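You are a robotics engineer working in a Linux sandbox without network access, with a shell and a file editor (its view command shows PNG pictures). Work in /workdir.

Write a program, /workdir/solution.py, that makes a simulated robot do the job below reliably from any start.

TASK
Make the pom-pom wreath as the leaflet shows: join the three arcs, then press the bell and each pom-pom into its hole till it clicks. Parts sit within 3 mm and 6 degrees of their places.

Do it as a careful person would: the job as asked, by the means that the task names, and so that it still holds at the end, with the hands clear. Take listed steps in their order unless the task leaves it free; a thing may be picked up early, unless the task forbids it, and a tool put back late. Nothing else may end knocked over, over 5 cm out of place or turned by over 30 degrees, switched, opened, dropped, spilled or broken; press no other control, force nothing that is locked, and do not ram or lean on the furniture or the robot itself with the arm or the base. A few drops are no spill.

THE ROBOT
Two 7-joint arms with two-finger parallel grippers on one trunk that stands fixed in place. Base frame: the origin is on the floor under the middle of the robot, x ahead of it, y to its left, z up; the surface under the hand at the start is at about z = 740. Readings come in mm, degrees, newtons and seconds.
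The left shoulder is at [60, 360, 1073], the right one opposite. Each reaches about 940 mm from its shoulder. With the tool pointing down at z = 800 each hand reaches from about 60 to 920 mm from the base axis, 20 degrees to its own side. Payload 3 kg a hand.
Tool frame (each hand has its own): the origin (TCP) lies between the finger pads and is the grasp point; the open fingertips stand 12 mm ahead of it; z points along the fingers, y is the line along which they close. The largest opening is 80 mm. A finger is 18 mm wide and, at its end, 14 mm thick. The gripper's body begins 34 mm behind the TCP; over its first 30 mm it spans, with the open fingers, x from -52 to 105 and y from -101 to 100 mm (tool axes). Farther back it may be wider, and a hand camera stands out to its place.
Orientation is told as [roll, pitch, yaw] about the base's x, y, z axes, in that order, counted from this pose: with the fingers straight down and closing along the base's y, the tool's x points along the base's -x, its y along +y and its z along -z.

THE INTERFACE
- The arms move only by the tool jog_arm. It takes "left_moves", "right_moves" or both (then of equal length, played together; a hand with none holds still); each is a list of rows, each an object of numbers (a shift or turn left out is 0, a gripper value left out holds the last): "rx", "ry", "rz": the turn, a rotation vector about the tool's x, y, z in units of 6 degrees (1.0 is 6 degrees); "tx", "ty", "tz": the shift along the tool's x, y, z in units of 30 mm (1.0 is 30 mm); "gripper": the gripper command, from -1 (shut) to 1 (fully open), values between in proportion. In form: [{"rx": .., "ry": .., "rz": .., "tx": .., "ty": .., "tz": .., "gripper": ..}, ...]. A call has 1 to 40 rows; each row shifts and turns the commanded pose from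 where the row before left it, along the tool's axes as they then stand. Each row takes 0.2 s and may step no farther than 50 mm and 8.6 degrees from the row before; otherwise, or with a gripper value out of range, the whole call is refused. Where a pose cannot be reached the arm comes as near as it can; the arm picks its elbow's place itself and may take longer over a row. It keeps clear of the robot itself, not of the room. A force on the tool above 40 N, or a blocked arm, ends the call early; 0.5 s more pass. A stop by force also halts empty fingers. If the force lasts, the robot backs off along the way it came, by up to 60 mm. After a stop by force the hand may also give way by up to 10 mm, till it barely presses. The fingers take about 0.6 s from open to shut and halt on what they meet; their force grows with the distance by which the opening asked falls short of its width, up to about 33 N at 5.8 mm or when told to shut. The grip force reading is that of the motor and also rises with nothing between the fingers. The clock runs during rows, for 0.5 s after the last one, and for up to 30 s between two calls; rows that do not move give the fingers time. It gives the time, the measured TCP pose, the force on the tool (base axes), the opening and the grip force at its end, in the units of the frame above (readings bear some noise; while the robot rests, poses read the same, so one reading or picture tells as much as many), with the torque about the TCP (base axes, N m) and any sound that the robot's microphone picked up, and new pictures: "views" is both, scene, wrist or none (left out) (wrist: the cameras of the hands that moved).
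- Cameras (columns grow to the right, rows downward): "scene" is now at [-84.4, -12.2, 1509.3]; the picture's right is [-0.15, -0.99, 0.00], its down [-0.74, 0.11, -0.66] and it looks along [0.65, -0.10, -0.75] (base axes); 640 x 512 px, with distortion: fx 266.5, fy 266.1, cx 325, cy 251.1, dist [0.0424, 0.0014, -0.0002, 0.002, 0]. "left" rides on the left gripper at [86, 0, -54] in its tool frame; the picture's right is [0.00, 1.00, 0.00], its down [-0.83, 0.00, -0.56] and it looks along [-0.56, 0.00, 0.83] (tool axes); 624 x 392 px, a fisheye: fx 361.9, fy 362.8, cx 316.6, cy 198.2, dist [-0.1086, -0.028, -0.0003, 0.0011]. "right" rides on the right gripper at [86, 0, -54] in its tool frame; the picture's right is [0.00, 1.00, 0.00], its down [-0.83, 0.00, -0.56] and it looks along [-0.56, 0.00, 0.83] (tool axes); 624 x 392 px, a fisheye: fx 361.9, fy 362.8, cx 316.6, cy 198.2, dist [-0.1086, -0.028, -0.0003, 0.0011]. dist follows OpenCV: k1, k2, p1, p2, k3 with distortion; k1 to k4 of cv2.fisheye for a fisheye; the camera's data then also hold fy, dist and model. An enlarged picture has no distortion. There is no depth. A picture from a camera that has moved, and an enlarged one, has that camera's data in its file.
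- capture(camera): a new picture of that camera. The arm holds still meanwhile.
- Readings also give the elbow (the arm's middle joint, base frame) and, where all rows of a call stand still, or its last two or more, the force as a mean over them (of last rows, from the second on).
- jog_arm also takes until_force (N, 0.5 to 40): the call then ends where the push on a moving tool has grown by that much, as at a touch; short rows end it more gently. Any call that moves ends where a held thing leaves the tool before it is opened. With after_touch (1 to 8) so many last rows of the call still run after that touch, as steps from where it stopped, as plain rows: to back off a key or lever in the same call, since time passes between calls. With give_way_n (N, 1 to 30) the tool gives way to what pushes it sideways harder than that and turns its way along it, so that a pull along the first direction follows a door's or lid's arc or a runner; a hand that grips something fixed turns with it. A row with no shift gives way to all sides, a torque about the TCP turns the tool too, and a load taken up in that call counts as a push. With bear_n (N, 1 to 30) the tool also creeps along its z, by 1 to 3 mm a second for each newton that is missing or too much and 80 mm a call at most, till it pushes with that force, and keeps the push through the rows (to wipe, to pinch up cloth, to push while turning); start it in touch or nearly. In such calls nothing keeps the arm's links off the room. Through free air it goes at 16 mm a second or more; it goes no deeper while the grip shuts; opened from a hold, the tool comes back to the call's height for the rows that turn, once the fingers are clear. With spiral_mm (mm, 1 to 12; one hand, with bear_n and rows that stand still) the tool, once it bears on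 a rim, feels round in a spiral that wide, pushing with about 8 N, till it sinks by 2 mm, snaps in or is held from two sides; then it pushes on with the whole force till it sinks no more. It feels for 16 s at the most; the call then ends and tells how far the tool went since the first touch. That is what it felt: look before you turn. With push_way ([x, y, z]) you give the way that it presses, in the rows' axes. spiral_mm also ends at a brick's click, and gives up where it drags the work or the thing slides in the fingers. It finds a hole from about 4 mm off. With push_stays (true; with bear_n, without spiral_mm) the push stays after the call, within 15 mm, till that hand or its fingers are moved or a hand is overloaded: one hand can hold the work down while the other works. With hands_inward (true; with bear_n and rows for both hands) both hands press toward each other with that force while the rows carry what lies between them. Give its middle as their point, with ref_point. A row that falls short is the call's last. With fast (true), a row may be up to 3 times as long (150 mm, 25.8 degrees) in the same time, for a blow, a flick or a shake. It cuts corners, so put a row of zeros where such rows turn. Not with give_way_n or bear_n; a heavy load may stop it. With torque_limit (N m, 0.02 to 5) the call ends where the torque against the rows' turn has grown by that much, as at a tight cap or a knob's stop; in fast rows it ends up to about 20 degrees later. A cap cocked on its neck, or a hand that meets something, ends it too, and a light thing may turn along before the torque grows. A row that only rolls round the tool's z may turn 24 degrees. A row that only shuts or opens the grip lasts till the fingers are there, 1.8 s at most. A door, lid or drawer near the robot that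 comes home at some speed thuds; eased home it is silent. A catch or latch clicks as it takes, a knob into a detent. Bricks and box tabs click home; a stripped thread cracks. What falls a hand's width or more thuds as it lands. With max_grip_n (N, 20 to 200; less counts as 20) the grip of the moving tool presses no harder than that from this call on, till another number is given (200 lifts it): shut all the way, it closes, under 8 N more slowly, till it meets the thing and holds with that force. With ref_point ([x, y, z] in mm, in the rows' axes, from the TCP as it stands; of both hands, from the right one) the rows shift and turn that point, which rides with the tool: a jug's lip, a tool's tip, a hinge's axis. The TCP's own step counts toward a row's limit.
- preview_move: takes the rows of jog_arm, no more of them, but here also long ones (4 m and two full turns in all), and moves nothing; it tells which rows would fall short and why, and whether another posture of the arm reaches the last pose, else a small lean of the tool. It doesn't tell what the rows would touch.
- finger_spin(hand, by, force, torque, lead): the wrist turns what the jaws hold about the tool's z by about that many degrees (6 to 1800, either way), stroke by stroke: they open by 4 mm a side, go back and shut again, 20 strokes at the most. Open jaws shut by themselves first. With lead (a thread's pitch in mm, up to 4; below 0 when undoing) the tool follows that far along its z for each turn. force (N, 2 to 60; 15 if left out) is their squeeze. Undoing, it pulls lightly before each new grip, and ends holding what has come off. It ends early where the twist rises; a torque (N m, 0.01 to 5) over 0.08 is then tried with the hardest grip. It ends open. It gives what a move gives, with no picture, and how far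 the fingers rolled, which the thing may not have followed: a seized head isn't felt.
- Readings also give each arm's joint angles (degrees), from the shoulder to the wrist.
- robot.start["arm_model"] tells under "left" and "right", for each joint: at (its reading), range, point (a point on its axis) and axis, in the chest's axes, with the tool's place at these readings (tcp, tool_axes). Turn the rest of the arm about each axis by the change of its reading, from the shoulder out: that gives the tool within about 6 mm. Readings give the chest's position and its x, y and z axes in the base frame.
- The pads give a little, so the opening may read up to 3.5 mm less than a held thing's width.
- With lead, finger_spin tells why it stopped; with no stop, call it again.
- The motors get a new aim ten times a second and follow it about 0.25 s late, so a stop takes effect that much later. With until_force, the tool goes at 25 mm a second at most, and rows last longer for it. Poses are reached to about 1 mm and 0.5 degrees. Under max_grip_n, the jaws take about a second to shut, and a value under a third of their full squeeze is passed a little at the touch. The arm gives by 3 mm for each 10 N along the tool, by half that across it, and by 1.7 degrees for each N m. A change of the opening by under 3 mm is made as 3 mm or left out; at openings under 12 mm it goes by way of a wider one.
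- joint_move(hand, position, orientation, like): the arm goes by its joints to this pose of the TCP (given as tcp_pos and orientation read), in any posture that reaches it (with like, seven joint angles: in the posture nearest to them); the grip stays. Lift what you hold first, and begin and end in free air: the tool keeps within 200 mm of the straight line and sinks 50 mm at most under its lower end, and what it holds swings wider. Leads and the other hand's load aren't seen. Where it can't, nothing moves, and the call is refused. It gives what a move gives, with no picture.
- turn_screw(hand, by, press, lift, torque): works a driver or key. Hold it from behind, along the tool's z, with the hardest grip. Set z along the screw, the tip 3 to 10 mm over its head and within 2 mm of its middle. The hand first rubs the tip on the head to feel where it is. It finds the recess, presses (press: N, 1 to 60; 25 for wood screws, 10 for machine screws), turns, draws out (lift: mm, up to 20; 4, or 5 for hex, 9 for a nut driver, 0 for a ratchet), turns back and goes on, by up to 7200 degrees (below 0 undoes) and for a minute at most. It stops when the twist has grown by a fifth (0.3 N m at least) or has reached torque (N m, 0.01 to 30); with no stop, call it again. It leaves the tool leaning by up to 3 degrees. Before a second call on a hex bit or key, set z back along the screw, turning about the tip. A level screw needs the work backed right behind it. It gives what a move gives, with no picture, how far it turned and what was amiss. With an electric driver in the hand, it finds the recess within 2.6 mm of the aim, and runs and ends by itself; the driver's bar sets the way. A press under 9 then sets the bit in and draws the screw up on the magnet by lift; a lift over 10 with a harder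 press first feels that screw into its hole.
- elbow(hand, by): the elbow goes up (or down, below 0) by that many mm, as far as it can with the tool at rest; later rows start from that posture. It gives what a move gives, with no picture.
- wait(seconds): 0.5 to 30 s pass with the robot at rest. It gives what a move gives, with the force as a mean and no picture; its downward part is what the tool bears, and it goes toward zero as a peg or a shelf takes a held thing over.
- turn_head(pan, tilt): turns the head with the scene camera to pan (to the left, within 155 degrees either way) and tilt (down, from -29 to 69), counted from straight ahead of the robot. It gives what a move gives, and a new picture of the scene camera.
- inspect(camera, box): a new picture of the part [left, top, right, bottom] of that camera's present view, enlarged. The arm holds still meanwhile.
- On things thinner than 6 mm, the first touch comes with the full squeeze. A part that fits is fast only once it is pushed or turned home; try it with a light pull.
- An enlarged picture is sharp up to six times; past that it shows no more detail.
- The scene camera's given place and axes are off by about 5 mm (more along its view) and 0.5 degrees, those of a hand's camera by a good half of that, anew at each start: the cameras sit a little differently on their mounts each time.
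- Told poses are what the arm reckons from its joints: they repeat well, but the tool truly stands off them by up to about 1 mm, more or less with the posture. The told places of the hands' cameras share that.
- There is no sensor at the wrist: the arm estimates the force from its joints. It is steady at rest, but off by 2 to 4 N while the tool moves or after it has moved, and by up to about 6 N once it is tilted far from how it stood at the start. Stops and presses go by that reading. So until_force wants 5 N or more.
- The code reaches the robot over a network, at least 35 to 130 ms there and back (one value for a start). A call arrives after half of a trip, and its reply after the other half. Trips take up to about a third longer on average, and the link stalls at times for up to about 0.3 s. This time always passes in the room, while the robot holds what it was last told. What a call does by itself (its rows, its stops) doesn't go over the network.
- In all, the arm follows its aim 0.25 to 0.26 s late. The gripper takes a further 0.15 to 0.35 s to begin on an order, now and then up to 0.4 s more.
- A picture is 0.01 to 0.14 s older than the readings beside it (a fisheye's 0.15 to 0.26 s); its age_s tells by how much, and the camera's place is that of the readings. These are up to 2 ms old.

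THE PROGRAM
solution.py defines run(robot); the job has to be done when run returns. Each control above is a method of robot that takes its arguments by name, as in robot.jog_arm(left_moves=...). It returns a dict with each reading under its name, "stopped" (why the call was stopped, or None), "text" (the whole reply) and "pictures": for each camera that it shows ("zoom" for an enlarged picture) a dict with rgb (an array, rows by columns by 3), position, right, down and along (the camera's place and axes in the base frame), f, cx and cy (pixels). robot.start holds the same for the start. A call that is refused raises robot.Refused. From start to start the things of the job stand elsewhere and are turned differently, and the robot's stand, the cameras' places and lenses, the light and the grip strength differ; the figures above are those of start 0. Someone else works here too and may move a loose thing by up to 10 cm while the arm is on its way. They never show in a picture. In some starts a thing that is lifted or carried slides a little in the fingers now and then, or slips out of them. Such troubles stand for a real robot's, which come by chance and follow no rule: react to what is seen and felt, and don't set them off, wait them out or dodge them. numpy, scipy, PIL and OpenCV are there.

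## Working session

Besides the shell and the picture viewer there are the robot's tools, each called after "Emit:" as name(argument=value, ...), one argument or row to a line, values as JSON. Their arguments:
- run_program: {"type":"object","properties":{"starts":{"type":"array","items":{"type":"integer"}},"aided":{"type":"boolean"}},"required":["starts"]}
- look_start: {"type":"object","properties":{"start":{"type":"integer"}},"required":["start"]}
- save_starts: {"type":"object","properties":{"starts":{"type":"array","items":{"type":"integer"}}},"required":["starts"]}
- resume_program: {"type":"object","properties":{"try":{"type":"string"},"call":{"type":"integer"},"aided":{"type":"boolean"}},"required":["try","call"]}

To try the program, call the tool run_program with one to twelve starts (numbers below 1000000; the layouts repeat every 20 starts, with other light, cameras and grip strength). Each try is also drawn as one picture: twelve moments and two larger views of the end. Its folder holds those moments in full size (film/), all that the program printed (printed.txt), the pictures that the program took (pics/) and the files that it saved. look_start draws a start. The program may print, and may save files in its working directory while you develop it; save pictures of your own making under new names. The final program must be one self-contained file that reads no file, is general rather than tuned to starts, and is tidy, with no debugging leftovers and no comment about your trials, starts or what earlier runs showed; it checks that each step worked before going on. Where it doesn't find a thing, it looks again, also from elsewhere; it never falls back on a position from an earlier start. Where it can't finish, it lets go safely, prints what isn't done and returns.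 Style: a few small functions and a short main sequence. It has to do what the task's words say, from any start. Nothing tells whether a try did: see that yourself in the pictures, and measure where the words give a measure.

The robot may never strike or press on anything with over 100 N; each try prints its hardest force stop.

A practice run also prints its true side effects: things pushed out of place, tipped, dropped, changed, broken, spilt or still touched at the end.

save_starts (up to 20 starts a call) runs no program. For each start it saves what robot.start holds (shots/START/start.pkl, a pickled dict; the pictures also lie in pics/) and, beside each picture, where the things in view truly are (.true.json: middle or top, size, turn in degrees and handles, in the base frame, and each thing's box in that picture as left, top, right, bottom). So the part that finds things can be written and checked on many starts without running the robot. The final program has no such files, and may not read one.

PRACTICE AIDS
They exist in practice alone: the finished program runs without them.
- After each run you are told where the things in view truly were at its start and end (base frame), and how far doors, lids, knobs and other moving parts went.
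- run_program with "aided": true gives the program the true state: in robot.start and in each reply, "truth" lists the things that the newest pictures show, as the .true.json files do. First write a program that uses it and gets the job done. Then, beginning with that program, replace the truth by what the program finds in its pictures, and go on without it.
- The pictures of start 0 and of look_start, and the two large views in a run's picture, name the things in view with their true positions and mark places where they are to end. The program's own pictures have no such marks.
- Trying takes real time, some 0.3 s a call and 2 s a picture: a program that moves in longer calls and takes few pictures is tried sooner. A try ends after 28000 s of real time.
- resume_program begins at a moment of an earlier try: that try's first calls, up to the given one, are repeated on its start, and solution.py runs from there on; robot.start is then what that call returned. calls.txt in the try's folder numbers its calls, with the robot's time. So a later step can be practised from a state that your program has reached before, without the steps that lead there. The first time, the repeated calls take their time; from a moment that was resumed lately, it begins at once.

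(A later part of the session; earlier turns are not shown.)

```bash
cd /workdir && cat s5_plan.py s7_main.py
```

```text
# ---------------------------------------------------------------- planning

MARGINS = (-np.inf, -10, 2, 4, 6, 8, 11)
RING_ROOM = 150.0  # kept free of loose things round the ring's middle


def lattice(step, *spans):
    ticks = [np.linspace(low, high, int(np.ceil((high - low) / step)) + 1) for low, high in spans]
    return np.stack(np.meshgrid(*ticks), -1).reshape(-1, 3)


# Points of the hand in its tool frame: the body, its rear, the camera and the wrist.
BODY = np.vstack([lattice(10, (-20, 20), (-101, 101), (-34, -34)), lattice(32, (-32, 32), (-101, 101), (-108, -50)),
                  lattice(12, (-52, -30), (-16, 16), (-45, -45)), lattice(12, (75, 111), (-13, 13), (-48, -48)),
                  lattice(40, (-52, 111), (-16, 16), (-82, -82)), 90 * heading(np.arange(0, 360, 20)) - 110 * UP])


@cache
def hand_points(opening):
    """The hand, with all the space that its fingers sweep as they shut."""
    half = opening / 2
    return np.vstack([BODY, lattice(5, (-9, 9), (-half - 14, half + 14), (12, 12)),
                      lattice(10, (-10, 10), (-half - 19, half + 19), (-12, -12)),
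                      lattice(10, (-10, 10), (-half - 26, half + 26), (-22, -22))])


class Room:
    """Tells how near the hand comes to the things on the table."""

    def __init__(self, scene, without=()):
        def roof(heights, margin):
            raised = np.where(heights > TABLE, heights, 0).astype(np.float32)
            return cv2.dilate(raised, disc(margin / CELL)) + 0.7 * margin

        heights = scene.heights(without)
        least = replace(scene, fixed=cv2.erode(scene.fixed, disc(-MARGINS[1] / CELL))).heights(without)
        self.failed_grips = scene.failed_grips
        self.roofs = np.array([roof(least, 0)] + [roof(heights, margin) for margin in MARGINS[2:]])

    def is_futile(self, pose):
        """Whether a grip much like this one has just failed twice."""
        return sum(level_distance(pose.at, other.at) < 15 and pose.angle_to(other) < 40
                   for other in self.failed_grips) >= 2

    def margin(self, poses, points):
        """Below zero, the hand fits only if the foreign things are that much smaller than guessed."""
        points = np.vstack([pose.to_base(points) for pose in poses])
        if points[:, 2].min() < TABLE + 1.5:
            return MARGINS[0]
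        return MARGINS[(height_at(self.roofs, points) < points[:, 2]).all(1).sum()]


def strain(hand, pose):
    """How awkward a pose is for an arm; infinite where it is out of reach."""
    reach, wrist_room = (level_distance(pose.backed(distance).at, shoulder(hand)) for distance in (200, 330))
    _, yaw, easiest = lean_and_yaw(hand, pose)
    if min(reach, wrist_room) < 330 or reach > 775 or abs(yaw - easiest) > 160 or pose.at[1] * SIDE[hand] < -200:
        return np.inf
    return ((reach - 520) / 170) ** 2 + ((yaw - easiest) / 110) ** 2


@dataclass
class Plan:
    """Poses that one hand is to take, with its fingers at that opening."""
    cost: float
    poses: list
    opening: float
    least_margin: float = 2
    hand: str = None


def choose(room, plans, hands=HANDS):
    """The best of the plans that a hand has room to follow, or None."""
    rated = [replace(plan, hand=hand, cost=plan.cost + sum(strain(hand, pose) for pose in plan.poses))
             for plan in plans for hand in hands]
    best = Plan(np.inf, [], 0)
    for plan in sorted(rated, key=lambda plan: plan.cost):
        if plan.cost - MARGINS[-1] >= best.cost:
            break
        poses = [pose.backed(distance) for pose in plan.poses for distance in (0, 15, 40, 80)]
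        margin = room.margin(poses, hand_points(plan.opening))
        if margin >= plan.least_margin and plan.cost - margin < best.cost and not room.is_futile(plan.poses[0]):
            best = replace(plan, cost=plan.cost - margin)
    return best if best.poses else None


def peg_pinches(ball):
    """The fingers stand across the peg, just clear of its collar, with the camera at the peg's end."""
    rise = np.degrees(np.arcsin(ball.peg[2]))
    if ball.peg_is_sure and -13 < rise < 40:
        axes = tool_axes(bearing(ball.peg) + 180, rise if rise > 13 else 0)
        pose = Pose(ball.at + axes[:, 0] * (ball.radius + PEG + 1.5), axes).backed(2)
        yield from (Plan(cost, [pose], opening) for cost, opening in ((0, 24), (2, 16)))


def ball_grips(ball):
    """Grips across the ball, best those that leave it easy to lay level; at need, from the peg's tip to its back."""
    peg = ball.peg if ball.peg_is_sure else np.zeros(3)
    for yaw, pitch, roll, back in product(range(0, 360, 10), (0, 12, -12, 25, -25), (0, 15, -15), (1, 7)):
        axes = tool_axes(yaw, pitch, roll)
        forward, across, down = peg @ axes
        cost = (abs(pitch) + 2 * abs(roll)) / 10 + back / 6
        if abs(across) < 0.72:
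            levelling = np.degrees(np.arctan2(down, abs(forward))) * np.sign(forward)
            cost += 5 * abs(across) + max(-levelling - 15, levelling - 40, 0) / 5
            for extra, play in ((0, 11), (3, 6)):
                yield Plan(cost + extra, [Pose(ball.at, axes).backed(back)], 2 * ball.radius + play, MARGINS[1])
        elif abs(across) > 0.92:
            pose = Pose((ball.tip + ball.at - ball.radius * np.sign(across) * axes[:, 1]) / 2, axes).backed(back)
            yield Plan(cost + 10 + 60 * (1 - abs(across)), [pose], 2 * ball.radius + PEG + 10, MARGINS[1])


def ball_releases(held, spots):
    """Ways to put a ball, given in the tool frame, down with its peg level and open to a pinch."""
    for (rank, spot), yaw, pitch in product(enumerate(spots), range(0, 360, 30), range(-20, 41, 5)):
        axes = tool_axes(yaw, pitch)
        pose = Pose(at_height(spot, TABLE + held.radius + 0.5) - axes @ held.at, axes)
        laid = held.moved_by(pose)
        rise = np.degrees(np.arcsin(laid.peg[2])) * held.peg_is_sure
        pinches = islice(peg_pinches(replace(laid, peg=heading(bearing(laid.peg)))), 1)
        yield Plan(rank + abs(rise) / 2 + abs(pitch) / 20, [pose] + [pinch.poses[0] for pinch in pinches],
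                   2 * held.radius + 14)


def close_views(ball):
    """The sides from which a ball has been seen from near by."""
    return [unit(origin - point) for origin, point, weight in ball.sightings if weight > 2]


def ball_views(ball):
    """Poses to look at a ball from; best those from a side that it has not been seen from."""
    for yaw, pitch in product(range(0, 360, 30), (-10, 10, 25)):
        pose = Pose(ball.at, tool_axes(yaw, pitch)).backed(90)
        side = unit(pose.to_base(CAMERA_AT) - ball.at)
        yield Plan(12 * max([side @ other for other in close_views(ball)], default=0) + pitch / 15, [pose], 50)


def arc_grips(arc, goals, senses=(1, -1), pitches=(0, 12, -12, 24, -24), least_margin=2):
    """Grips across an arc, each with the pose that puts it at one of the goals; a leaning hand reaches farther."""
    places = [along for along in range(-42, 43, 7) if not arc.has_loop or abs(along - LOOP_ANGLE) > 14]
    for along, sense, pitch, goal in product(places, senses, pitches, goals):
        z = TABLE + 14 + abs(pitch) / 10
        grip = Pose(at_height(arc.point(along), z), tool_axes(arc.angle + along + 90 * sense, pitch))
        release = goal.frame @ arc.frame.inverse() @ grip
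        for cost, opening, shift in ((0, 62, 0), (2.5, 52, 0), (3, 62, -6), (3, 62, 6)):
            poses = [grip.shifted(shift * grip.axes[:, 1]), release]
            yield Plan(cost + abs(along) / 7 + abs(pitch) / 2, poses, opening, least_margin)


def free_spots(scene, without, hand, near, room_wanted):
    """A few places on the bare table, off the ring's site, that are handy for that hand; best first."""
    points = table_plane(TABLE)
    free = depth_in((scene.heights(without) <= TABLE) & (level_distance(points, scene.site.centre) > RING_ROOM))
    reach = level_distance(points, shoulder(hand))
    cost = ((reach - 500) / 90) ** 2 + level_distance(points, near) / 150 + np.maximum(room_wanted - free, 0) / 3
    cost[(points[..., 1] * SIDE[hand] < -100) | (abs(points[..., 1]) > 520) | (free < room_wanted / 2)] = np.inf
    spots = []
    while len(spots) < 4 and np.isfinite(cost.min()):
        spots.append(points[np.unravel_index(cost.argmin(), MAP_SHAPE)])
        cost[level_distance(points, spots[-1]) < 50] = np.inf
    if not spots:
        raise Setback("there is no free place on the table")
    return spots


def gap_to(arc, points):
    """About how far the nearest of the points lies outside an arc."""
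    angles = np.clip(wrapped(bearing(points - arc.centre) - arc.angle), -55, 60)
    return level_distance(points, arc.point(angles)).min() - (OUTER - INNER) / 2


def choose_site(scene, hanger):
    """Where to build the ring: in easy reach of both hands, and with little to clear away."""
    clearance = depth_in((scene.fixed <= TABLE) & ~footprint(scene.blocks))

    def cost(site):
        reach = max(level_distance(site.centre, shoulder(hand)) for hand in HANDS)
        balls = sum(level_distance(ball.at, site.centre) < RING_ROOM + 20 for ball in scene.balls)
        plain = [arc.outline() for arc in scene.arcs if arc is not hanger]
        arcs = sum(gap_to(site, outline) < 30 for outline in plain)
        arcs += all(gap_to(Arc(site.centre, site.angle + 120), outline) < 30 for outline in plain)
        crowding = max(RING_ROOM + 10 - height_at(clearance, site.centre), 0)
        return (max(reach - 540, 0) / 50) ** 2 + balls + 4 * arcs + crowding / 3 + abs(wrapped(site.angle - 30)) / 200

    sites = [Arc(np.array([x, y, ARC_TOP]), angle, has_loop=True)
             for x, y, angle in product(range(410, 620, 20), range(-100, 101, 20), range(30, 360, 60))]
    stay = replace(hanger)
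    return min(sites + [stay] * bool(hanger.centre[0] > 400), key=lambda site: cost(site) - 3 * (site is stay))


def route(room, hand, start, goal, points):
    """Up, across at the lowest height that leaves room, and down."""
    for z in (860, 900, 950, 1000, 1050):
        rise, fall = (Pose(at_height(pose.at, max(z, pose.at[2])), pose.axes) for pose in (start, goal))
        if room.margin(poses_between(hand, rise, fall, 25), points) == MARGINS[-1]:
            break
    return [pose for pose in (rise, fall) if pose.at[2] > (start if pose is rise else goal).at[2] + 1] + [goal]


def insertions(held, ring, k):
    """Poses that seat a held ball in a hole, with the fingers shutting about along the ring's radius."""
    hole = ring.hole(k)
    for side, twist in product((90, -90), (0, 12, -12)):
        axes = tool_axes(bearing(hole - ring.centre) + side + twist)
        peg = axes @ held.peg
        axes = turn(unit(np.cross(UP, peg) + 1e-9) * np.degrees(np.arccos(-peg[2]))) @ axes
        yield Plan(abs(twist) / 6, [Pose(hole - UP * SEAT_DEPTH - axes @ held.tip, axes)], 2 * held.radius + 10)


# ---------------------------------------------------------------- the job

PATIENCE = 10  # setbacks in a row at one step of the leaflet


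def open_holes(scene):
    return [(kind, k) for kind, holes in LEAFLET for k in holes if k not in scene.filled]


def progress(scene):
    return len(scene.filled) + (scene.ring.count if scene.ring else 0)


def assemble(rig, scene):
    """Carry on with the leaflet's steps from wherever the work stands."""
    if scene.ring is None:
        lay_hanger(rig, scene)
    while scene.ring.count < 3:
        join_arc(rig, scene)
    for kind, k in open_holes(scene):
        fit_ball(rig, scene, kind, k)


def stand_clear(rig, scene):
    """Draw the hands back, lay down whatever they still hold, and park them."""
    if scene.fixed is None:
        return
    for hand in HANDS:
        if rig.pose(hand).at[2] < 950:
            rig.try_move({hand: [rig.aim[hand].backed(50)]}, step=15)
        if rig.opening(hand) < 2.5:
            rig.load[hand] = None
    for hand in sorted(HANDS, key=lambda hand: rig.load[hand] is not None):
        if rig.load[hand] is not None:
            spot = free_spots(scene, [], hand, rig.pose(hand).at, abs(rig.load[hand]).max() + 25)[0]
            put_down(rig, scene, hand, Pose(at_height(spot, TABLE + 14), tool_axes(-45 * SIDE[hand])), 70)
        park(rig, scene, hand)


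def report(scene):
    undone = ["the arcs are not all joined"] * (scene.ring is None or scene.ring.count < 3)
    undone += [f"hole {k} lacks its {NAME[kind]}" for kind, k in open_holes(scene)]
    undone += [f"the {NAME[scene.filled[k]]} in hole {k} did not click" for k in scene.unclicked]
    print("Not done: " + "; ".join(undone) + "." if undone else "The wreath is made.")


def run(robot):
    rig, scene, setbacks = Rig(robot), Scene(), []
    while open_holes(scene) and setbacks.count(progress(scene)) < PATIENCE:
        try:
            stand_clear(rig, scene)
            survey(rig, scene, 35 * heading(140.0 * len(setbacks)) * bool(setbacks))
            assemble(rig, scene)
        except Setback as setback:
            print(f"Setback: {setback}.")
            setbacks.append(progress(scene))
    for _ in range(3):
        with suppress(Setback):
            stand_clear(rig, scene)
            break
    report(scene)
```

```bash
cd /workdir && cat s6_skills.py
```

```text
# ---------------------------------------------------------------- moving the hands and the things

SURVEY_POSES = ((450, 420, 0, 15), (700, 420, 0, 8), (700, 110, 0, 8), (450, 110, 0, 15),
                (560, 170, -90, 15), (560, 200, -180, 0))  # x, y, yaw and pitch of the left hand
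SURVEY_ORDER = {"left": (0, 1, 2, 3, 4, 5), "right": (3, 2, 1, 0, 4, 5)}
MEETING_POINT, MEETING_LEAN = np.array([520.0, 0.0, 905.0]), 49.5
PRESS_FORCE, ARM_STIFFNESS = 31.0, 3.3
IN_HOLE = (-2.0, SEAT_DEPTH - 3.5)  # how far short of its seat a pressed peg may stand that is in its hole
ON_WOOD = SEAT_DEPTH - 1.8  # and beyond which it surely is not
PROBES = np.vstack([np.zeros((2, 3)), heading(np.array([180, 0, 120, 300, 240, 60]))])
PEG_LEAN = 2 * MEETING_LEAN - 90  # toward the taker's camera, which so sees the tip past the ball


def meeting_axes(hand):
    return tool_axes(-90 * SIDE[hand], -MEETING_LEAN)


def parked(hand):
    return Pose(np.array([470.0, 400.0 * SIDE[hand], 1020.0]), meeting_axes(hand))


def go(rig, scene, hand, goal, opening=None):
    """Travel over the things on the table, with what the hand holds."""
    points = np.vstack([hand_points(80)] + [rig.load[hand]] * (rig.load[hand] is not None))
    path = route(Room(scene), hand, rig.aim[hand], goal, points)
    rig.move({hand: path}, opening=None if opening is None else {hand: opening})


def park(rig, scene, hand):
    if np.linalg.norm(rig.aim[hand].at - parked(hand).at) > 25:
        go(rig, scene, hand, parked(hand))
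    if rig.strayed(hand) > 20:
        rig.unwind(hand)


def travel(rig, scene, hand, goal, opening=None):
    """Like go, once the other hand is out of the way."""
    park(rig, scene, OTHER[hand])
    if rig.strayed(hand) > 75 and rig.load[hand] is None:
        park(rig, scene, hand)
    go(rig, scene, hand, goal, opening)


def survey(rig, scene, sway):
    """Look over the whole table with both hands and map it; sway shifts the viewpoints."""
    views = []
    for step in range(len(SURVEY_POSES)):
        paths = {}
        for hand in HANDS:
            x, y, yaw, pitch = SURVEY_POSES[SURVEY_ORDER[hand][step]]
            paths[hand] = [Pose(np.array([x, y * SIDE[hand], 1040.0]) + sway, tool_axes(yaw * SIDE[hand], pitch))]
        rig.move(paths, opening=dict.fromkeys(HANDS, 0))
        views += rig.look(*HANDS)
    rig.move({hand: [parked(hand)] for hand in HANDS})
    if scene.fixed is None:
        learn_greys(views)
        calibrate(views)
    map_table(views, scene)


def look_at_ball(rig, scene, ball, hand, pose, opening):
    travel(rig, scene, hand, pose, opening)
    if not observe(ball, *rig.look(hand), scene):
        scene.doubted.append(ball)
        raise Setback(f"the {NAME[ball.kind]} is not where it was seen")


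def look_at_arc(rig, scene, arc, hand, pose, opening):
    travel(rig, scene, hand, pose, opening)
    frame, shown = fit_frame(*rig.look(hand), arc.frame, arc.count)
    if len(shown) < 3:
        raise Setback("an arc is not where it was seen")
    arc.set_frame(frame)


def close_in(rig, scene, thing, plans, hands=HANDS):
    """Hover over the best of the plans and look again, till the look bears it out; None if none does."""
    for _ in range(3):
        plan = choose(Room(scene, [thing]), plans(thing), hands)
        if plan is None:
            return None
        first = plan.poses[0]
        if isinstance(thing, Ball):
            look_at_ball(rig, scene, thing, plan.hand, Pose(thing.at, first.axes).backed(80), plan.opening)
        else:
            look_at_arc(rig, scene, thing, plan.hand, first.backed(100), plan.opening)
        alike = [other for other in plans(thing) if other.poses[0].angle_to(first) < 32]
        if plan := choose(Room(scene, [thing]), alike, [plan.hand]):
            return plan
    return None


def grasp(rig, scene, plan, thing, thinnest, thickest):
    """Go down to the plan's first pose, shut the fingers on a part of such a width, and lift it."""
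    hand, pose = plan.hand, plan.poses[0]
    scene.failed_grips.append(pose)
    rig.move({hand: [pose.backed(36)]}, opening={hand: plan.opening})
    rig.move({hand: [pose]}, step=5, until_force=12)
    came_to = rig.grip(hand, 0)
    if not max(thinnest - 4, 2.5) < came_to < thickest + 2:
        rig.grip(hand, max(plan.opening, came_to + 8))
        raise Setback(f"the fingers shut to {came_to:.0f} mm, not to {thinnest:.0f}")
    pose = rig.pose(hand)
    rig.load[hand] = pose.to_tool(thing.outline() - 20 * UP)
    rig.move({hand: [rig.aim[hand].backed(12), rig.aim[hand].backed(12).shifted(30 * UP)]}, step=10)
    scene.failed_grips.clear()
    return pose


def let_go(rig, hand, opening):
    rig.grip(hand, opening)
    rig.load[hand] = None
    rig.move({hand: [rig.aim[hand].backed(40)]}, step=14)


def put_down(rig, scene, hand, pose, opening):
    """Lower what the hand holds to that pose, or till it touches, and let go."""
    travel(rig, scene, hand, pose.shifted(28 * UP))
    rig.try_move({hand: [pose]}, step=4, until_force=7)
    let_go(rig, hand, opening)


def lay_ball_aside(rig, scene, ball):
    """Take a ball to a free place and lay it there with its peg level; tells whether there was room to."""
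    plan = close_in(rig, scene, ball, ball_grips)
    if plan is None:
        return False
    hand = plan.hand
    held = ball.moved_by(plan.poses[0].inverse())
    release = choose(Room(scene, [ball]), ball_releases(held, free_spots(scene, [ball], hand, ball.at, 65)), [hand])
    if release is None:
        raise Setback("there is no room to put a ball down")
    grasp(rig, scene, plan, ball, 2 * ball.radius, 2 * ball.radius + PEG)
    put_down(rig, scene, hand, release.poses[0], max(release.opening, rig.opening(hand) + 12))
    vars(ball).update(vars(held.moved_by(release.poses[0])))
    return True


def clear_balls(rig, scene, in_the_way):
    """Lay aside those of the balls in the way that can be got at; one may free the next."""
    waiting = [ball for ball in scene.balls if in_the_way(ball) and not scene.is_doubted(ball)]
    for _ in range(2):
        waiting = [ball for ball in waiting if not lay_ball_aside(rig, scene, ball)]


def free_arc(rig, scene, arc, plans):
    """Clear the balls off an arc, and from beside it till the fingers have room; gives the best plan."""
    for gap in (3, 25, 55):
        clear_balls(rig, scene, lambda ball: min(gap_to(arc, at[None]) - r for at, r in ball.spheres()) < gap)
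        if plan := choose(Room(scene, [arc]), plans(arc)):
            return plan
    return None


def lift_arc(rig, scene, arc, plans, hands=HANDS):
    """Gives the plan that was followed and the arc's frame in the tool's."""
    plan = close_in(rig, scene, arc, plans, hands)
    if plan is None:
        raise Setback("there is no room to take hold of an arc")
    held = grasp(rig, scene, plan, arc, OUTER - INNER, OUTER - INNER + 1).inverse() @ arc.frame
    held.at[1] = np.copysign(HOLE_CIRCLE, held.at[1])
    return plan, held


def carry_arc(rig, scene, arc, goals):
    plans = partial(arc_grips, goals=goals)
    if free_arc(rig, scene, arc, plans) is None:
        plans = partial(plans, least_margin=MARGINS[1])
    plan, held = lift_arc(rig, scene, arc, plans)
    put_down(rig, scene, plan.hand, plan.poses[1].shifted(-0.5 * UP), 62)
    arc.set_frame(plan.poses[1] @ held)
    look_at_arc(rig, scene, arc, plan.hand, plan.poses[1].backed(100), 62)


def lay_arc_aside(rig, scene, arc):
    spot = free_spots(scene, [], "left" if arc.point(0)[1] > 0 else "right", arc.point(0), 115)[0]
    carry_arc(rig, scene, arc, [Arc(at_height(spot, ARC_TOP) - 70 * heading(a), a) for a in range(0, 360, 45)])


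def clear_arcs(rig, scene, place, but):
    """Move the loose arcs that lie on a place."""
    for arc in [arc for arc in scene.arcs if arc is not but and gap_to(place, arc.outline()) < 12]:
        lay_arc_aside(rig, scene, arc)


def clear_site(rig, scene):
    clear_balls(rig, scene, lambda ball: level_distance(ball.at, scene.site.centre) < RING_ROOM + 10)


# ---------------------------------------------------------------- the ring

def lay_hanger(rig, scene):
    """Step 1: the arc with the loop goes where there is room for the whole ring."""
    if len(scene.arcs) < 3:
        raise Setback("not all three arcs are in sight")
    hangers = [arc for arc in scene.arcs if arc.has_loop]
    scene.site = choose_site(scene, (hangers or scene.arcs)[0])
    if len(hangers) != 1:
        loops = np.vstack([arc.loop() for arc in scene.arcs])
        clear_balls(rig, scene, lambda ball: level_distance(ball.at, loops).min() < 35)
        raise Setback("it is not clear which arc has the loop")
    hanger = hangers[0]
    clear_site(rig, scene)
    if level_distance(hanger.outline(), scene.site.outline()).max() > 1:
        clear_arcs(rig, scene, scene.site, hanger)
        carry_arc(rig, scene, hanger, [scene.site])
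    scene.arcs.remove(hanger)
    scene.ring = scene.site = hanger


def look_at_ring(rig, scene, hand, axes, count):
    """Look down on the ring, fitted as that many arcs; gives its frame and the holes that show."""
    middle = replace(scene.ring, count=count).holes().mean(0)
    travel(rig, scene, hand, Pose(middle + 25 * axes[:, 0], axes).backed(135), 62)
    return fit_frame(*rig.look(hand), scene.ring.frame, count)


def lower_arc(rig, hand, pose):
    """Lower an arc into its joints; where it catches on one, feel round till it drops in."""
    rig.move({hand: [pose.shifted(15 * UP)]}, step=4)
    for radius in (1.5, 3.0, None):
        rig.try_move({hand: [pose.shifted(-2 * UP)]}, step=2, until_force=7)
        above = rig.pose(hand).at[2] - pose.at[2]
        if above < 2.5:
            return
        if radius:
            circle = [pose.shifted((above - 2) * UP + radius * heading(angle)) for angle in range(0, 361, 30)]
            rig.move({hand: circle + [pose.shifted((above - 2) * UP)]})
    raise Setback("the arc caught on the joint")


def join_arc(rig, scene):
    """Steps 2 and 3: an arc's socket is lowered over the ring's tab."""
    if not scene.arcs:
        raise Setback("no loose arc is in sight")
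    ring, place = scene.ring, scene.ring.next_arc()
    arc = min(scene.arcs, key=lambda arc: gap_to(place, arc.outline()))
    clear_site(rig, scene)
    clear_arcs(rig, scene, place, arc)
    plans = partial(arc_grips, goals=[place], senses=(1,), pitches=(0,))
    plan = free_arc(rig, scene, arc, plans)
    if plan is None:
        return lay_arc_aside(rig, scene, arc)
    hand = plan.hand
    frame, shown = look_at_ring(rig, scene, hand, plan.poses[1].axes, ring.count)
    if len(shown) < 3 * ring.count:
        raise Setback("the ring is not where it was")
    ring.set_frame(frame)
    goal = Pose(frame.at, frame.axes @ turn(UP * 120 * ring.count))
    _, held = lift_arc(rig, scene, arc, plans, [hand])
    travel(rig, scene, hand, (goal @ held.inverse()).shifted(25 * UP))
    frame, shown = fit_frame(*rig.look(hand), rig.pose(hand) @ held, 1, tilt_slack=0.5, height_slack=2.0)
    middle = ARC_FRAME_HOLES[:4].mean(0)
    if len(shown) < 2 or abs(frame.to_base(middle) - (rig.pose(hand) @ held).to_base(middle))[2] > 4:
        raise Setback("the arc has slid in the fingers")
    pose = goal @ frame.inverse() @ rig.pose(hand)
    lower_arc(rig, hand, pose)
    let_go(rig, hand, 62)
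    frame, shown = look_at_ring(rig, scene, hand, pose.axes, ring.count + 1)
    if np.bincount(shown // 4, minlength=ring.count + 1).min() < 3:
        raise Setback("the arc does not sit in the ring")
    scene.arcs.remove(arc)
    ring.set_frame(frame)
    ring.count += 1


# ---------------------------------------------------------------- the bell and the pom-poms

def pinch_peg(rig, scene, ball):
    """Pick a ball up by its peg, laying it elsewhere first if need be; gives the hand and the ball in its frame."""
    for _ in range(8):
        if plan := close_in(rig, scene, ball, peg_pinches):
            held = ball.moved_by(grasp(rig, scene, plan, ball, PEG_WIDTH, PEG_WIDTH).inverse())
            scene.balls.remove(ball)
            return plan.hand, replace(held, at=held.at * [1, 0, 1], peg=unit(held.peg * [1, 0, 0.4]))
        if not ball.peg_is_sure and len(close_views(ball)) < 3 and (plan := choose(Room(scene), ball_views(ball))):
            look_at_ball(rig, scene, ball, plan.hand, plan.poses[0], plan.opening)
        elif not lay_ball_aside(rig, scene, ball):
            clear_balls(rig, scene, lambda other: other is not ball and level_distance(other.at, ball.at) < 140)
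    raise Setback(f"the peg of a {NAME[ball.kind]} cannot be reached")


def hand_over(rig, scene, giver, held):
    """The other hand takes the ball from behind, along its peg; gives the ball in its tool frame."""
    taker = OTHER[giver]
    axes = meeting_axes(giver) @ turn(Y * np.degrees(np.arcsin(held.peg[2])))
    travel(rig, scene, giver, Pose(MEETING_POINT - axes @ held.at, axes))
    rig.move({taker: [Pose(MEETING_POINT, meeting_axes(taker)).backed(75)]}, opening={taker: 66})
    view, = rig.look(taker)
    ball = held.moved_by(rig.pose(giver))
    pose = Pose(sight_held_ball(view, ball), meeting_axes(taker))
    rig.move({taker: [pose.backed(30), pose]}, step=15)
    if abs(rig.grip(taker, 0) - 2 * ball.radius + 1) > 3:
        rig.grip(taker, 66)
        raise Setback(f"the other hand did not get hold of the {NAME[ball.kind]}")
    rig.load[taker] = lattice(64, *[(-32, 32)] * 3)
    let_go(rig, giver, 26)
    rig.move({giver: [rig.aim[giver].backed(40), parked(giver)]})
    return taker, Ball(ball.kind, 0.5 * UP, turn(Y * PEG_LEAN) @ UP, True)


def seat_pose(scene, hand, held, k, like=None):
    plans = [plan for plan in insertions(held, scene.ring, k) if like is None or plan.poses[0].angle_to(like) < 60]
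    plan = choose(Room(scene), plans, [hand])
    if plan is None:
        raise Setback("there is no room over the hole")
    return plan.poses[0]


def deepened(held, depth):
    """A held ball that lies that much farther out of the hand, on the camera's line of sight to its tip."""
    sight = held.tip - CAMERA_AT
    return replace(held, at=held.at + sight * depth / (sight @ held.peg))


def measure_peg(rig, scene, hand, held, axes):
    """Look at the held ball's peg against the bare table inside the ring; gives the ball as it sits."""
    sight = unit(axes @ (held.tip - CAMERA_AT))
    tip = at_height(scene.ring.centre + 25 * sight, TABLE) + sight * 85 / sight[2]
    travel(rig, scene, hand, Pose(tip - axes @ held.tip, axes))
    view, = rig.look(hand)
    tip = find_tip(view, held.moved_by(rig.pose(hand)))
    if tip is None:
        raise Setback("the peg does not show")
    shift = rig.pose(hand).to_tool(tip) - held.tip
    return deepened(replace(held, at=held.at + shift), -shift @ held.peg / 2)  # it is off sideways more than in depth


def find_hole(rig, scene, hand, pose, k):
    rig.move({hand: [pose.shifted(65 * UP - 35 * pose.axes[:, 0])]})
    frame, shown = fit_frame(*rig.look(hand), scene.ring.frame, 3)
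    if not len(shown) or level_distance(frame.to_base(ARC_FRAME_HOLES[shown]), scene.ring.hole(k)).min() > 15:
        raise Setback("the hole is not where it should be")
    scene.ring.set_frame(frame)
    rig.move({hand: [pose.shifted(30 * UP)]})


def press(rig, hand, seat):
    """Set the peg down lightly and, if it dips in, push till it clicks; tells whether it did."""
    height, rig.sounds = 2.5, ""
    for _ in range(6):
        reached = rig.try_move({hand: [seat.shifted(height * UP)]}, step=2, rest=1, until_force=PRESS_FORCE - 6)
        missing = PRESS_FORCE - rig.push(hand)
        if "snap" in rig.sounds or rig.pose(hand).at[2] - seat.at[2] > ON_WOOD or missing < 3 or not reached:
            break
        height -= min(missing / ARM_STIFFNESS, 6)
    return "snap" in rig.sounds


def insert(rig, hand, seat, held):
    """Try the peg in one place; gives whether it clicked, and how far short of its seat it stands."""
    rig.move({hand: [rig.aim[hand].shifted(5 * UP), seat.shifted((SEAT_DEPTH + 5) * UP)]}, step=15, rest=1)
    rig.aim[hand] = rig.pose(hand)
    for tries_left in (2, 1, 0):
        clicked = press(rig, hand, seat)
        short = rig.pose(hand).at[2] - seat.at[2]
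        rig.try_move({hand: [rig.pose(hand)]})
        if clicked or not tries_left or not IN_HOLE[0] < short < IN_HOLE[1]:
            return clicked, short
        rig.grip(hand, 2 * held.radius + 6)  # a peg that jams rights itself once it is let go
        rig.grip(hand, 0)


def seat_ball(rig, scene, hand, held, k):
    """Aim the peg at hole k, feel round about till it goes in, and press; tells whether it clicked."""
    seat = seat_pose(scene, hand, held, k)
    for spread in (2.0, 3.4, 1.2):
        held = measure_peg(rig, scene, hand, held, seat.axes)
        find_hole(rig, scene, hand, seat_pose(scene, hand, held, k, seat), k)
        for tried, probe in enumerate(PROBES):
            seat = seat_pose(scene, hand, held, k, seat)
            clicked, short = insert(rig, hand, seat.shifted(spread * seat.axes @ probe), held)
            if clicked or IN_HOLE[0] < short < IN_HOLE[1]:
                return clicked
            if not IN_HOLE[0] < short < SEAT_DEPTH + 12:
                raise Setback("the peg met neither its hole nor the wood beside it")
            if not tried:  # it stands on the wood, which tells how far it sticks out of the hand
                held = deepened(held, short - SEAT_DEPTH)
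        rig.move({hand: [rig.aim[hand].shifted(30 * UP)]}, step=10)
    raise Setback("the peg does not find its hole")


def fit_ball(rig, scene, kind, k):
    """Steps 4 to 7: fetch a ball of that kind and press it into hole k."""
    clear_site(rig, scene)
    balls = [ball for ball in scene.balls if ball.kind == kind]
    if not balls:
        raise Setback(f"no loose {NAME[kind]} is in sight")
    ball = min(balls, key=lambda ball: (choose(Room(scene, [ball]), peg_pinches(ball)) is None, not ball.peg_is_sure))
    hand, held = hand_over(rig, scene, *pinch_peg(rig, scene, ball))
    if not seat_ball(rig, scene, hand, held, k):
        scene.unclicked.append(k)
    scene.filled[k] = kind
    let_go(rig, hand, 2 * held.radius + 10)
```

```bash
cd /workdir && sed -n 1,45p runs/031_start79/log.txt | cut -c1-260; cat runs/031_start79/printed.txt; cat devlog.py
```

```text
   0.0 c0 stand_clear
  28.7 c13 survey [([634.0, -121.0], 14, 1, True), ([469.0, -8.0], 18, 1, False), ([632.0, -206.0], 272, 1, False)] b610,-520 r526,129 r791,-500 g487,-92 g507,-443 g840,206 w494,-379 w670,-337 w704,121 w721,47 w793,-421 w800,-14
  28.7 c13 lay_hanger
  28.7 c13 site [430. -20. 752.] 150
  28.7 c13  aside green [487.4 -92.8 759.3] el 3 True
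  56.6 c16   observe green True [486.8 -93.5 760.5] moved [-0.6 -0.7  1.2] peg -33 el 0 turned 3 True 1024
  63.1 c20   grasped right [486.6 -93.1 761.1] [ -0.2  -0.3 150.1] err [-0.2  0.4 -0.4] w 39.0 cost -10
  71.2 c24 carry_arc
  74.9 c26   fit look_at_arc 1 [0 1 2 3] moved [-1.1  1.1  0.5] [-0.  -0.  -0.1]
  81.6 c30   grasped right [ 712.6 -100.4  754.4] [ -0.    0.1 103.7] err [ 0.  -0.4  0.4] w 44.5 cost -5
  88.7 c32    jog carry_arc right [353.5  24.1 754.4]  F [-0.1, -0.6, 1.0] w 44.5 ['touch']
  93.6 c36   fit look_at_arc 1 [0 1 2 3] moved [-0.9  1.4  0.2] [ 0.1 -0.  -0.8]
  93.6 c36 join_arc
 101.5 c38   fit look_at_ring 1 [0 1 2 3] moved [0.6 0.9 0.3] [-0.  -0.   0.1]
 106.3 c40   fit look_at_arc 1 [0 1 2 3] moved [-2.   0.5  0.5] [-0. -0. -0.]
 112.9 c44   grasped right [551.   20.8 754.2] [ -0.3  -0.3 108.2] err [-0.2  0.7  0.2] w 44.5 cost -10
 118.1 c46   fit join_arc 1 [1 2 3] moved [-0.6  1.   0.6] [ 0.   0.1 -1. ]
 119.5 c47    jog lower_arc right [ 0.3 -0.1 15.9] [0.1 0.1 0. ] F [-0.4, -2.2, -0.4] w 44.5 
 121.9 c48    jog lower_arc right [0.5 0.2 0.2] [0.  0.1 0.1] F [-0.2, -2.0, 5.8] w 44.5 
 123.0 c49    jog join_arc right [ 430.5 -108.1  752.6]  F [0.3, -1.4, 2.0] w 62.4 ['stopped in row 1 (right hand): the force on the tool passed its limit at 40 N (the readings are from after the stop); the commanded pose is now the me']
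 126.9 c52   fit look_at_ring 2 [0 1 2 3 4 5 6 7] moved [0.1 0.  0.3] [-0.  -0.   0.1]
 126.9 c52 join_arc
 131.1 c54   fit look_at_ring 2 [0 1 2 3 4 5 6 7] moved [-0.9 -0.3  0.2] [-0.2 -0.   0. ]
 136.0 c56   fit look_at_arc 1 [0 1 2 3] moved [ 0.4 -0.   0.3] [-0.   0.1 -0. ]
 142.8 c60   grasped right [ 603.2 -288.4  753.7] [  0.1   0.3 -19. ] err [-0.1  0.9 -0.3] w 43.3 cost -7
 148.4 c62   fit join_arc 1 [2 3] moved [-0.6  2.1  0.5] [ 0.  -0.  -0.4]
 149.9 c63    jog lower_arc right [ 0.1  0.7 15. ] [ 0.3  0.1 -0.3] F [0.1, -1.0, 1.7] w 43.3 
 152.3 c64    jog lower_arc right [0.5 0.1 0.5] [ 0.4  0.  -0.3] F [-0.4, -2.0, 5.6] w 43.3 
 157.5 c68   fit look_at_ring 3 [ 0  1  2  3  4  5  6  7  8  9 10 11] moved [ 0.4 -0.5  0.8] [-0.2 -0.2 -0.2]
 157.5 c68 fit_ball bell 0
 157.5 c68  aside bell [ 610.5 -520.5  757.5] el 4 True
 162.0 c70   observe bell True [ 610.1 -520.1  757.7] moved [-0.3  0.5  0.2] peg 20 el 3 turned 4 True 373
 168.8 c74   grasped right [ 610.4 -519.7  759. ] [-0.1 11.9 60.1] err [0.2 0.2 0.3] w 34.3 cost -6
 183.4 c80   observe bell True [ 470.7 -515.7  757.5] moved [ 2.7  4.3 -0.5] peg -69 el 1 turned 0 True 693
 189.6 c84   grasped right [ 481.9 -545.   759.2] [ -0.3  -0.  110.3] err [ 0.3 -0.3 -0.3] w 4.7 cost -10
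 198.3 c87   taker sees [ 1.1 -0.   0.3]
 210.8 c94   tip left [ 5.   0.2 30.1] off [0.4 0.2 0.4]
 213.3 c96   fit find_hole 3 [0 1 2 4 5 6 7] moved [ 1.3 -0.3  0.6] [ 0.2 -0.2  0.1]
 218.0 c99    jog press left [ 0.1 -0.3  4.7] [-0.  -0.  -0.1] F [1.3, -0.3, 6.7] w 33.1 
 219.4 c100    jog press left [ 0.3 -0.1 -0.7] [-0.  -0.1 -0.1] F [0.8, -0.4, 8.7] w 33.1 ['heard: snap']
 219.4 c100   press True yaw -136
 222.4 c103 fit_ball red 4
 227.9 c105   observe red True [526.7 130.3 761. ] moved [0.4 0.6 0.9] peg 179 el 1 turned 0 True 1036
 234.1 c109   grasped left [493.2 130.3 764. ] [-0.2 -0.3 -0.6] err [-0.  -0.4  1. ] w 4.7 cost -11
 241.3 c112   taker sees [-1.5 -0.  -0. ]
The wreath is made.
time 820.6 misses 2


# ================= DEV ONLY =================
import pickle, time, traceback, os, zlib
np.set_printoptions(precision=1, suppress=True, linewidth=200)
LOG = open('log.txt', 'w'); TILES = []; G = {}
def L(*a):
    print('%6.1f c%d' % (G['rig'].state['time_s'], G.get('calls', 0)), *a, file=LOG, flush=True)
def tile(view, b, text, half=42, step=0.6):
    P, ax = facing(view, b.at, half, step); rgb, seen = view.sample(P); im = np.ascontiguousarray(np.clip(rgb*np.where(seen,1,.75)[...,None], 0, 255).astype(np.uint8)); n = len(im)//2; D = np.linalg.norm(b.at-view.at)
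    for a in range(0,360,20): cv2.ellipse(im, (n*16, n*16), (int(b.radius/step*16),)*2,0,a,a+6, (0, 0, 255), 1, cv2.LINE_AA, 4)
    m = b.peg*(b.radius+12)@ax.T; m = m[:2]*D/(D+m[2])/step
    cv2.circle(im, (int(round(n+m[1])), int(round(n+m[0]))), 1, (0, 160, 0) if b.peg_is_sure else (255, 0, 255), -1)
    cv2.putText(im, text, (2, 11), 0, .38, (255, 255, 0), 1); cv2.putText(im, '%.0f' % G['rig'].state['time_s'], (2, 136), 0, .38, (255, 255, 0), 1)
    TILES.append(im)
def save_tiles():
    if TILES:
        T = TILES+[TILES[0]*0]*(-len(TILES) % 10)
        cv2.imwrite('tiles.png', np.vstack([np.hstack(T[i:i+10]) for i in range(0, len(T), 10)])[..., ::-1])
def wrap(name, after=None, before=None):
    f = globals()[name]
    def g(*a, **k):
        if before: before(*a, **k)
        G['in'] = G.get('in', []) + [name]
        try: r = f(*a, **k)
        finally: G['in'] = G['in'][:-1]
        if after: after(r, *a, **k)
        return r
    globals()[name] = g
def eul(p): return Rotation.from_matrix(p.axes@tool_axes(0).T).as_euler('xyz', degrees=True)
def el(b): return np.degrees(np.arcsin(b.peg[2]))
def dump(tag, *things):
    pickle.dump(plain(things), open('d_%s_%04d_c%d.pkl' % (tag, G['rig'].state['time_s'], G.get('calls', 0)), 'wb'))
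def plain(x):
    if isinstance(x, View): return ('View', dict(x.picture), plain(x.camera), x.clear)
    if isinstance(x, (Ball, Arc, Pose, Scene, Camera)): return (type(x).__name__, {k: plain(v) for k, v in vars(x).items()})
    if isinstance(x, (list, tuple)): return [plain(v) for v in x]
    if isinstance(x, dict): return {k: plain(v) for k, v in x.items()}
    return x
def b_obs(ball, view, scene, reach=30):
    G['was'] = ball.at.copy(), ball.peg.copy()
    if reach > 20: G['pre'] = plain((ball, view, scene.wood_heights().astype(np.uint16)))
def a_obs(r, ball, view, scene, reach=30):
    if reach > 20:
        L('  observe', ball.kind, r, ball.at, 'moved', ball.at-G['was'][0], 'peg %.0f el %.0f' % (bearing(ball.peg), el(ball)), 'turned %.0f' % np.degrees(np.arccos(np.clip(ball.peg@G['was'][1], -1, 1))), ball.peg_is_sure, '%.0f' % np.max(ball.evidence))
        tile(view, ball, 'obs el%.0f z%.0f' % (el(ball), ball.at[2]) if r else 'NOT SEEN')
        tr = [x for x in G['rig'].state.get('truth', []) if ball.kind in x['name'] and np.linalg.norm(x['centre']-ball.at) < 20]
        if tr: L('     truth', tr[0]['centre'], 'el', tr[0]['tilt']-90, 'err', ball.at+6*ball.peg-tr[0]['centre'])
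        if tr or not r or not ball.peg_is_sure: open('d_obs_%04d.pkz' % G['rig'].state['time_s'], 'wb').write(zlib.compress(pickle.dumps(G['pre']+[tr]), 1))
wrap('observe', a_obs, b_obs)
def a_sight(r, view, ball):
    if G['in'][-1:] == ['hand_over']:
        L('  taker sees', None if r is None else (r-ball.at)); tile(view, ball if r is None else replace(ball, at=r), 'take' if r is not None else 'take NONE'); dump('take', view, ball)
wrap('sight_held_ball', a_sight)
def a_tip(r, view, ball):
    h = [h for h in HANDS if G['rig'].cameras[h] is view.camera][0]; inv = G['rig'].pose(h).inverse(); dump('tip', view, ball, G['rig'].pose(h))
    if r is None: L('  tip NONE'); tile(view, ball, 'tip NONE'); return
    L('  tip', h, inv.to_base(r), 'off', inv.to_base(r)-inv.to_base(ball.tip)); tile(view, replace(ball, at=ball.at+r-ball.tip), 'tip')
wrap('find_tip', a_tip)
def a_fit(r, view, frame, count, *a, **k):
    f, shown = r; hs = ARC_FRAME_HOLES[:4*count]; m = hs[shown].mean(0) if len(shown) else hs.mean(0)
    L('  fit', ''.join(G['in'][-1:]), count, shown, 'moved', f.to_base(m)-frame.to_base(m), Rotation.from_matrix(f.axes@frame.axes.T).as_rotvec(degrees=True))
    if 'find_hole' not in G['in']: dump('fit', view, frame, count)
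wrap('fit_frame', a_fit)
wrap('grasp', lambda r, rig, scene, plan, thing, *width: L('  grasped', plan.hand, r.at, eul(r), 'err', r.at-plan.poses[0].at, 'w', rig.opening(plan.hand), 'cost %.0f' % plan.cost))
def a_survey(r, rig, scene, sway):
    L('survey', [(np.round(a.centre[:2]).tolist(), round(float(a.angle)), a.count, a.has_loop) for a in scene.all_arcs()], ' '.join('%s%d,%d%s' % (b.kind[0], *b.at[:2], '' if b.peg_is_sure else '?') for b in scene.balls))
    dump('scene', scene, [rig.cameras[h] for h in HANDS])
wrap('survey', a_survey)
wrap('choose_site', lambda r, *a: L('site', r.centre, r.angle))
for n in ('lay_hanger', 'join_arc', 'hand_over', 'stand_clear', 'carry_arc', 'find_hole', 'look_at_ring', 'look_at_arc'):
    wrap(n, before=(lambda *a, n=n, **k: L(n)) if n in ('lay_hanger', 'join_arc', 'stand_clear', 'carry_arc') else None)
wrap('join_arc', before=lambda rig, scene: dump('state', scene, [rig.cameras[h] for h in HANDS]))
def b_lower(rig, hand, pose): G['seat'] = pose
wrap('lower_arc', before=b_lower)
wrap('fit_ball', before=lambda rig, scene, kind, k: (L('fit_ball', kind, k), dump('state', scene, [rig.cameras[h] for h in HANDS]), save_tiles()))
wrap('lay_ball_aside', before=lambda rig, scene, b: L(' aside', b.kind, b.at, 'el %.0f' % el(b), b.peg_is_sure))
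def b_press(rig, hand, pose): G['seat'] = pose; G['hand'] = hand
wrap('press', lambda r, rig, hand, pose: (L('  press', r, 'yaw %.0f' % eul(pose)[2]), G.__setitem__('miss', G.get('miss', 0)+(not r))), b_press)
_jog = Rig.jog
def jog(self, rows, **o):
    G['calls'] = G.get('calls', 0)+1
    r = _jog(self, rows, **o); s = self.state
    extra = ['touch' if 'changed by as much' in l else l[:150] for l in s['text'].split('\n') if not l.startswith(('left_', 'right_', 'chest', 'head', 'time_s')) and 'joints allow' not in l and l.strip() and 'picture' not in l and 'stops so far' not in l]
    h = list(rows)[0]; where = G['in'][-1] if G.get('in') else ''
    if (extra or s['stopped'] or where == 'lower_arc' or where == 'press') and not (extra == ['touch'] and where == 'lay_ball_aside'):
        L('   jog', where, h, (self.pose(h).at-G['seat'].at) if where in ('press', 'lower_arc') else self.pose(h).at, Rotation.from_matrix(self.pose(h).axes@G['seat'].axes.T).as_rotvec(degrees=True) if where in ('press', 'lower_arc') else '', 'F', s[h+'_ft_force'], 'w', s[h+'_grip_width'], extra or s['stopped'] or '')
    J = G.setdefault('joints', []); J.append([s['time_s']]+list(s['left_joint angles'])+list(s['right_joint angles'])+list(s['left_elbow'])+list(s['right_elbow']))
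    return r
Rig.jog = jog
_unwind = Rig.unwind
def unwind(self, hand):
    G['calls'] = G.get('calls', 0)+1; was = self.state[hand+'_joint angles'][:3]; _unwind(self, hand)
    if abs(was[2]) > 60 or self.strayed(hand) > 15 or self.state['stopped']: L('  unwind', hand, was, self.state[hand+'_joint angles'][:3], self.state['stopped'] or '')
Rig.unwind = unwind
_init = Rig.__init__
def init(self, robot): _init(self, robot); G['rig'] = self
Rig.__init__ = init
_sb = Setback.__init__
def sbinit(self, *a):
    _sb(self, *a); L('SETBACK', *a, G.get('in')); G['nsb'] = G.get('nsb', 0)+1
    if G['nsb'] > int(DEV_MAX_SETBACKS): raise SystemError('too many setbacks: %s' % a)
Setback.__init__ = sbinit
def unplain(x):
    if isinstance(x, tuple):
        o = object.__new__(globals()[x[0]]); vars(o).update({k: unplain(v) for k, v in x[1].items()}); return o
    if isinstance(x, list): return [unplain(v) for v in x]
    if isinstance(x, dict): return {k: unplain(v) for k, v in x.items()}
    return x
if 'RESUME' in globals():
    import base64, zlib
    _scene, _cams = unplain(pickle.loads(zlib.decompress(base64.b64decode(RESUME))))
    if _scene.ring: _scene.site = _scene.ring
    for k, v in vars(Scene()).items(): vars(_scene).setdefault(k, v)
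    _Scene, _survey, _stand = Scene, survey, stand_clear
    def init2(self, robot): init(self, robot); self.cameras = dict(zip(HANDS, _cams)); G['calls'] = RESUME_CALL
    Rig.__init__ = init2
    def survey(rig, scene, sway):
        if scene.fixed is None:
            vars(scene).update(vars(_scene))
            if 'EXPERIMENT' in globals(): EXPERIMENT(rig, scene); raise SystemError('too many setbacks: experiment over')
        else: _survey(rig, scene, sway)
_run = run
def run(robot):
    try: _run(robot)
    except Exception:
        e = traceback.format_exc(); L(e.splitlines()[-1] if 'too many setb' in e else e); print(e.splitlines()[-1][:150])
    finally:
        save_tiles(); np.save('joints.npy', np.array(G.get('joints', []))); print('time', G['rig'].state['time_s'], 'misses', G.get('miss', 0))
```

```bash
cd /workdir && for s in 61 63 67; do echo == $s; grep -n -B3 -A4 'not where' runs/031_start$s/log.txt | cut -c1-330; done
```

```text
== 61
36- 210.7 c98   fit look_at_ring 3 [ 0  1  2  3  4  5  6  7  8  9 10 11] moved [ 0.6  0.2 -0.2] [ 0.1 -0.3 -0.3]
37- 210.7 c98 fit_ball bell 0
38- 219.6 c100   observe bell False [ 633.  -538.1  756.5] moved [0. 0. 0.] peg 124 el -1 turned 0 True 284
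39: 219.6 c100 SETBACK the bell is not where it was seen ['fit_ball']
40- 219.6 c100 stand_clear
41- 253.7 c116 survey [([414.0, -80.0], 269, 3, True)] b821,-514 r715,-402 r750,-38 g355,99 g621,-126 g544,-553? w443,-289 w540,310 w601,-215 w627,109 w748,-473 w450,-524
42- 253.7 c116 fit_ball bell 0
43- 253.7 c116  aside bell [ 821.9 -514.2  757.1] el -19 True
== 63
51- 309.9 c132   observe bell True [ 707.6 -314.6  758.8] moved [-0.7  0.2  1.3] peg -30 el 88 turned 4 True 597
52- 316.1 c136   grasped right [ 706.8 -315.9  765.7] [  0.  -12.1  70. ] err [-0.3  0.   0. ] w 33.3 cost 9
53- 331.8 c142   observe bell False [ 572. -246.  758.] moved [0. 0. 0.] peg 117 el 38 turned 0 True 0
54: 331.8 c142 SETBACK the bell is not where it was seen ['fit_ball']
55- 331.8 c142 stand_clear
56- 364.3 c157 survey [([510.0, -2.0], 31, 3, True)] b568,-195 r442,-300 r723,277 g367,-134 g566,363 g700,-277 w425,-205 w713,-426 w750,-234 w767,192 w309,72 w286,-92
57- 364.3 c157 fit_ball bell 0
58- 364.3 c157  aside bell [ 568.1 -195.1  758. ] el -28 True
== 67
43- 292.9 c120   fit look_at_ring 3 [ 0  1  2  3  4  5  6  7  8  9 10 11] moved [ 0.1 -0.2 -0.2] [ 0.1 -0.1 -0.1]
44- 292.9 c120 fit_ball bell 0
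45- 303.4 c123   observe bell False [ 747.2 -242.7  756.7] moved [0. 0. 0.] peg 141 el 4 turned 0 True 289
46: 303.4 c123 SETBACK the bell is not where it was seen ['fit_ball']
47- 303.4 c123 stand_clear
48- 335.9 c138 survey [([410.0, 20.0], 146, 3, True)] b671,-281 r492,-284 r585,510 g564,-283 g598,129 g451,468 w438,-194 w497,284 w640,333 w700,255 w745,-87 w432,-523
49- 335.9 c138 fit_ball bell 0
50- 335.9 c138  aside bell [ 671.2 -281.7  756.7] el 2 True
```

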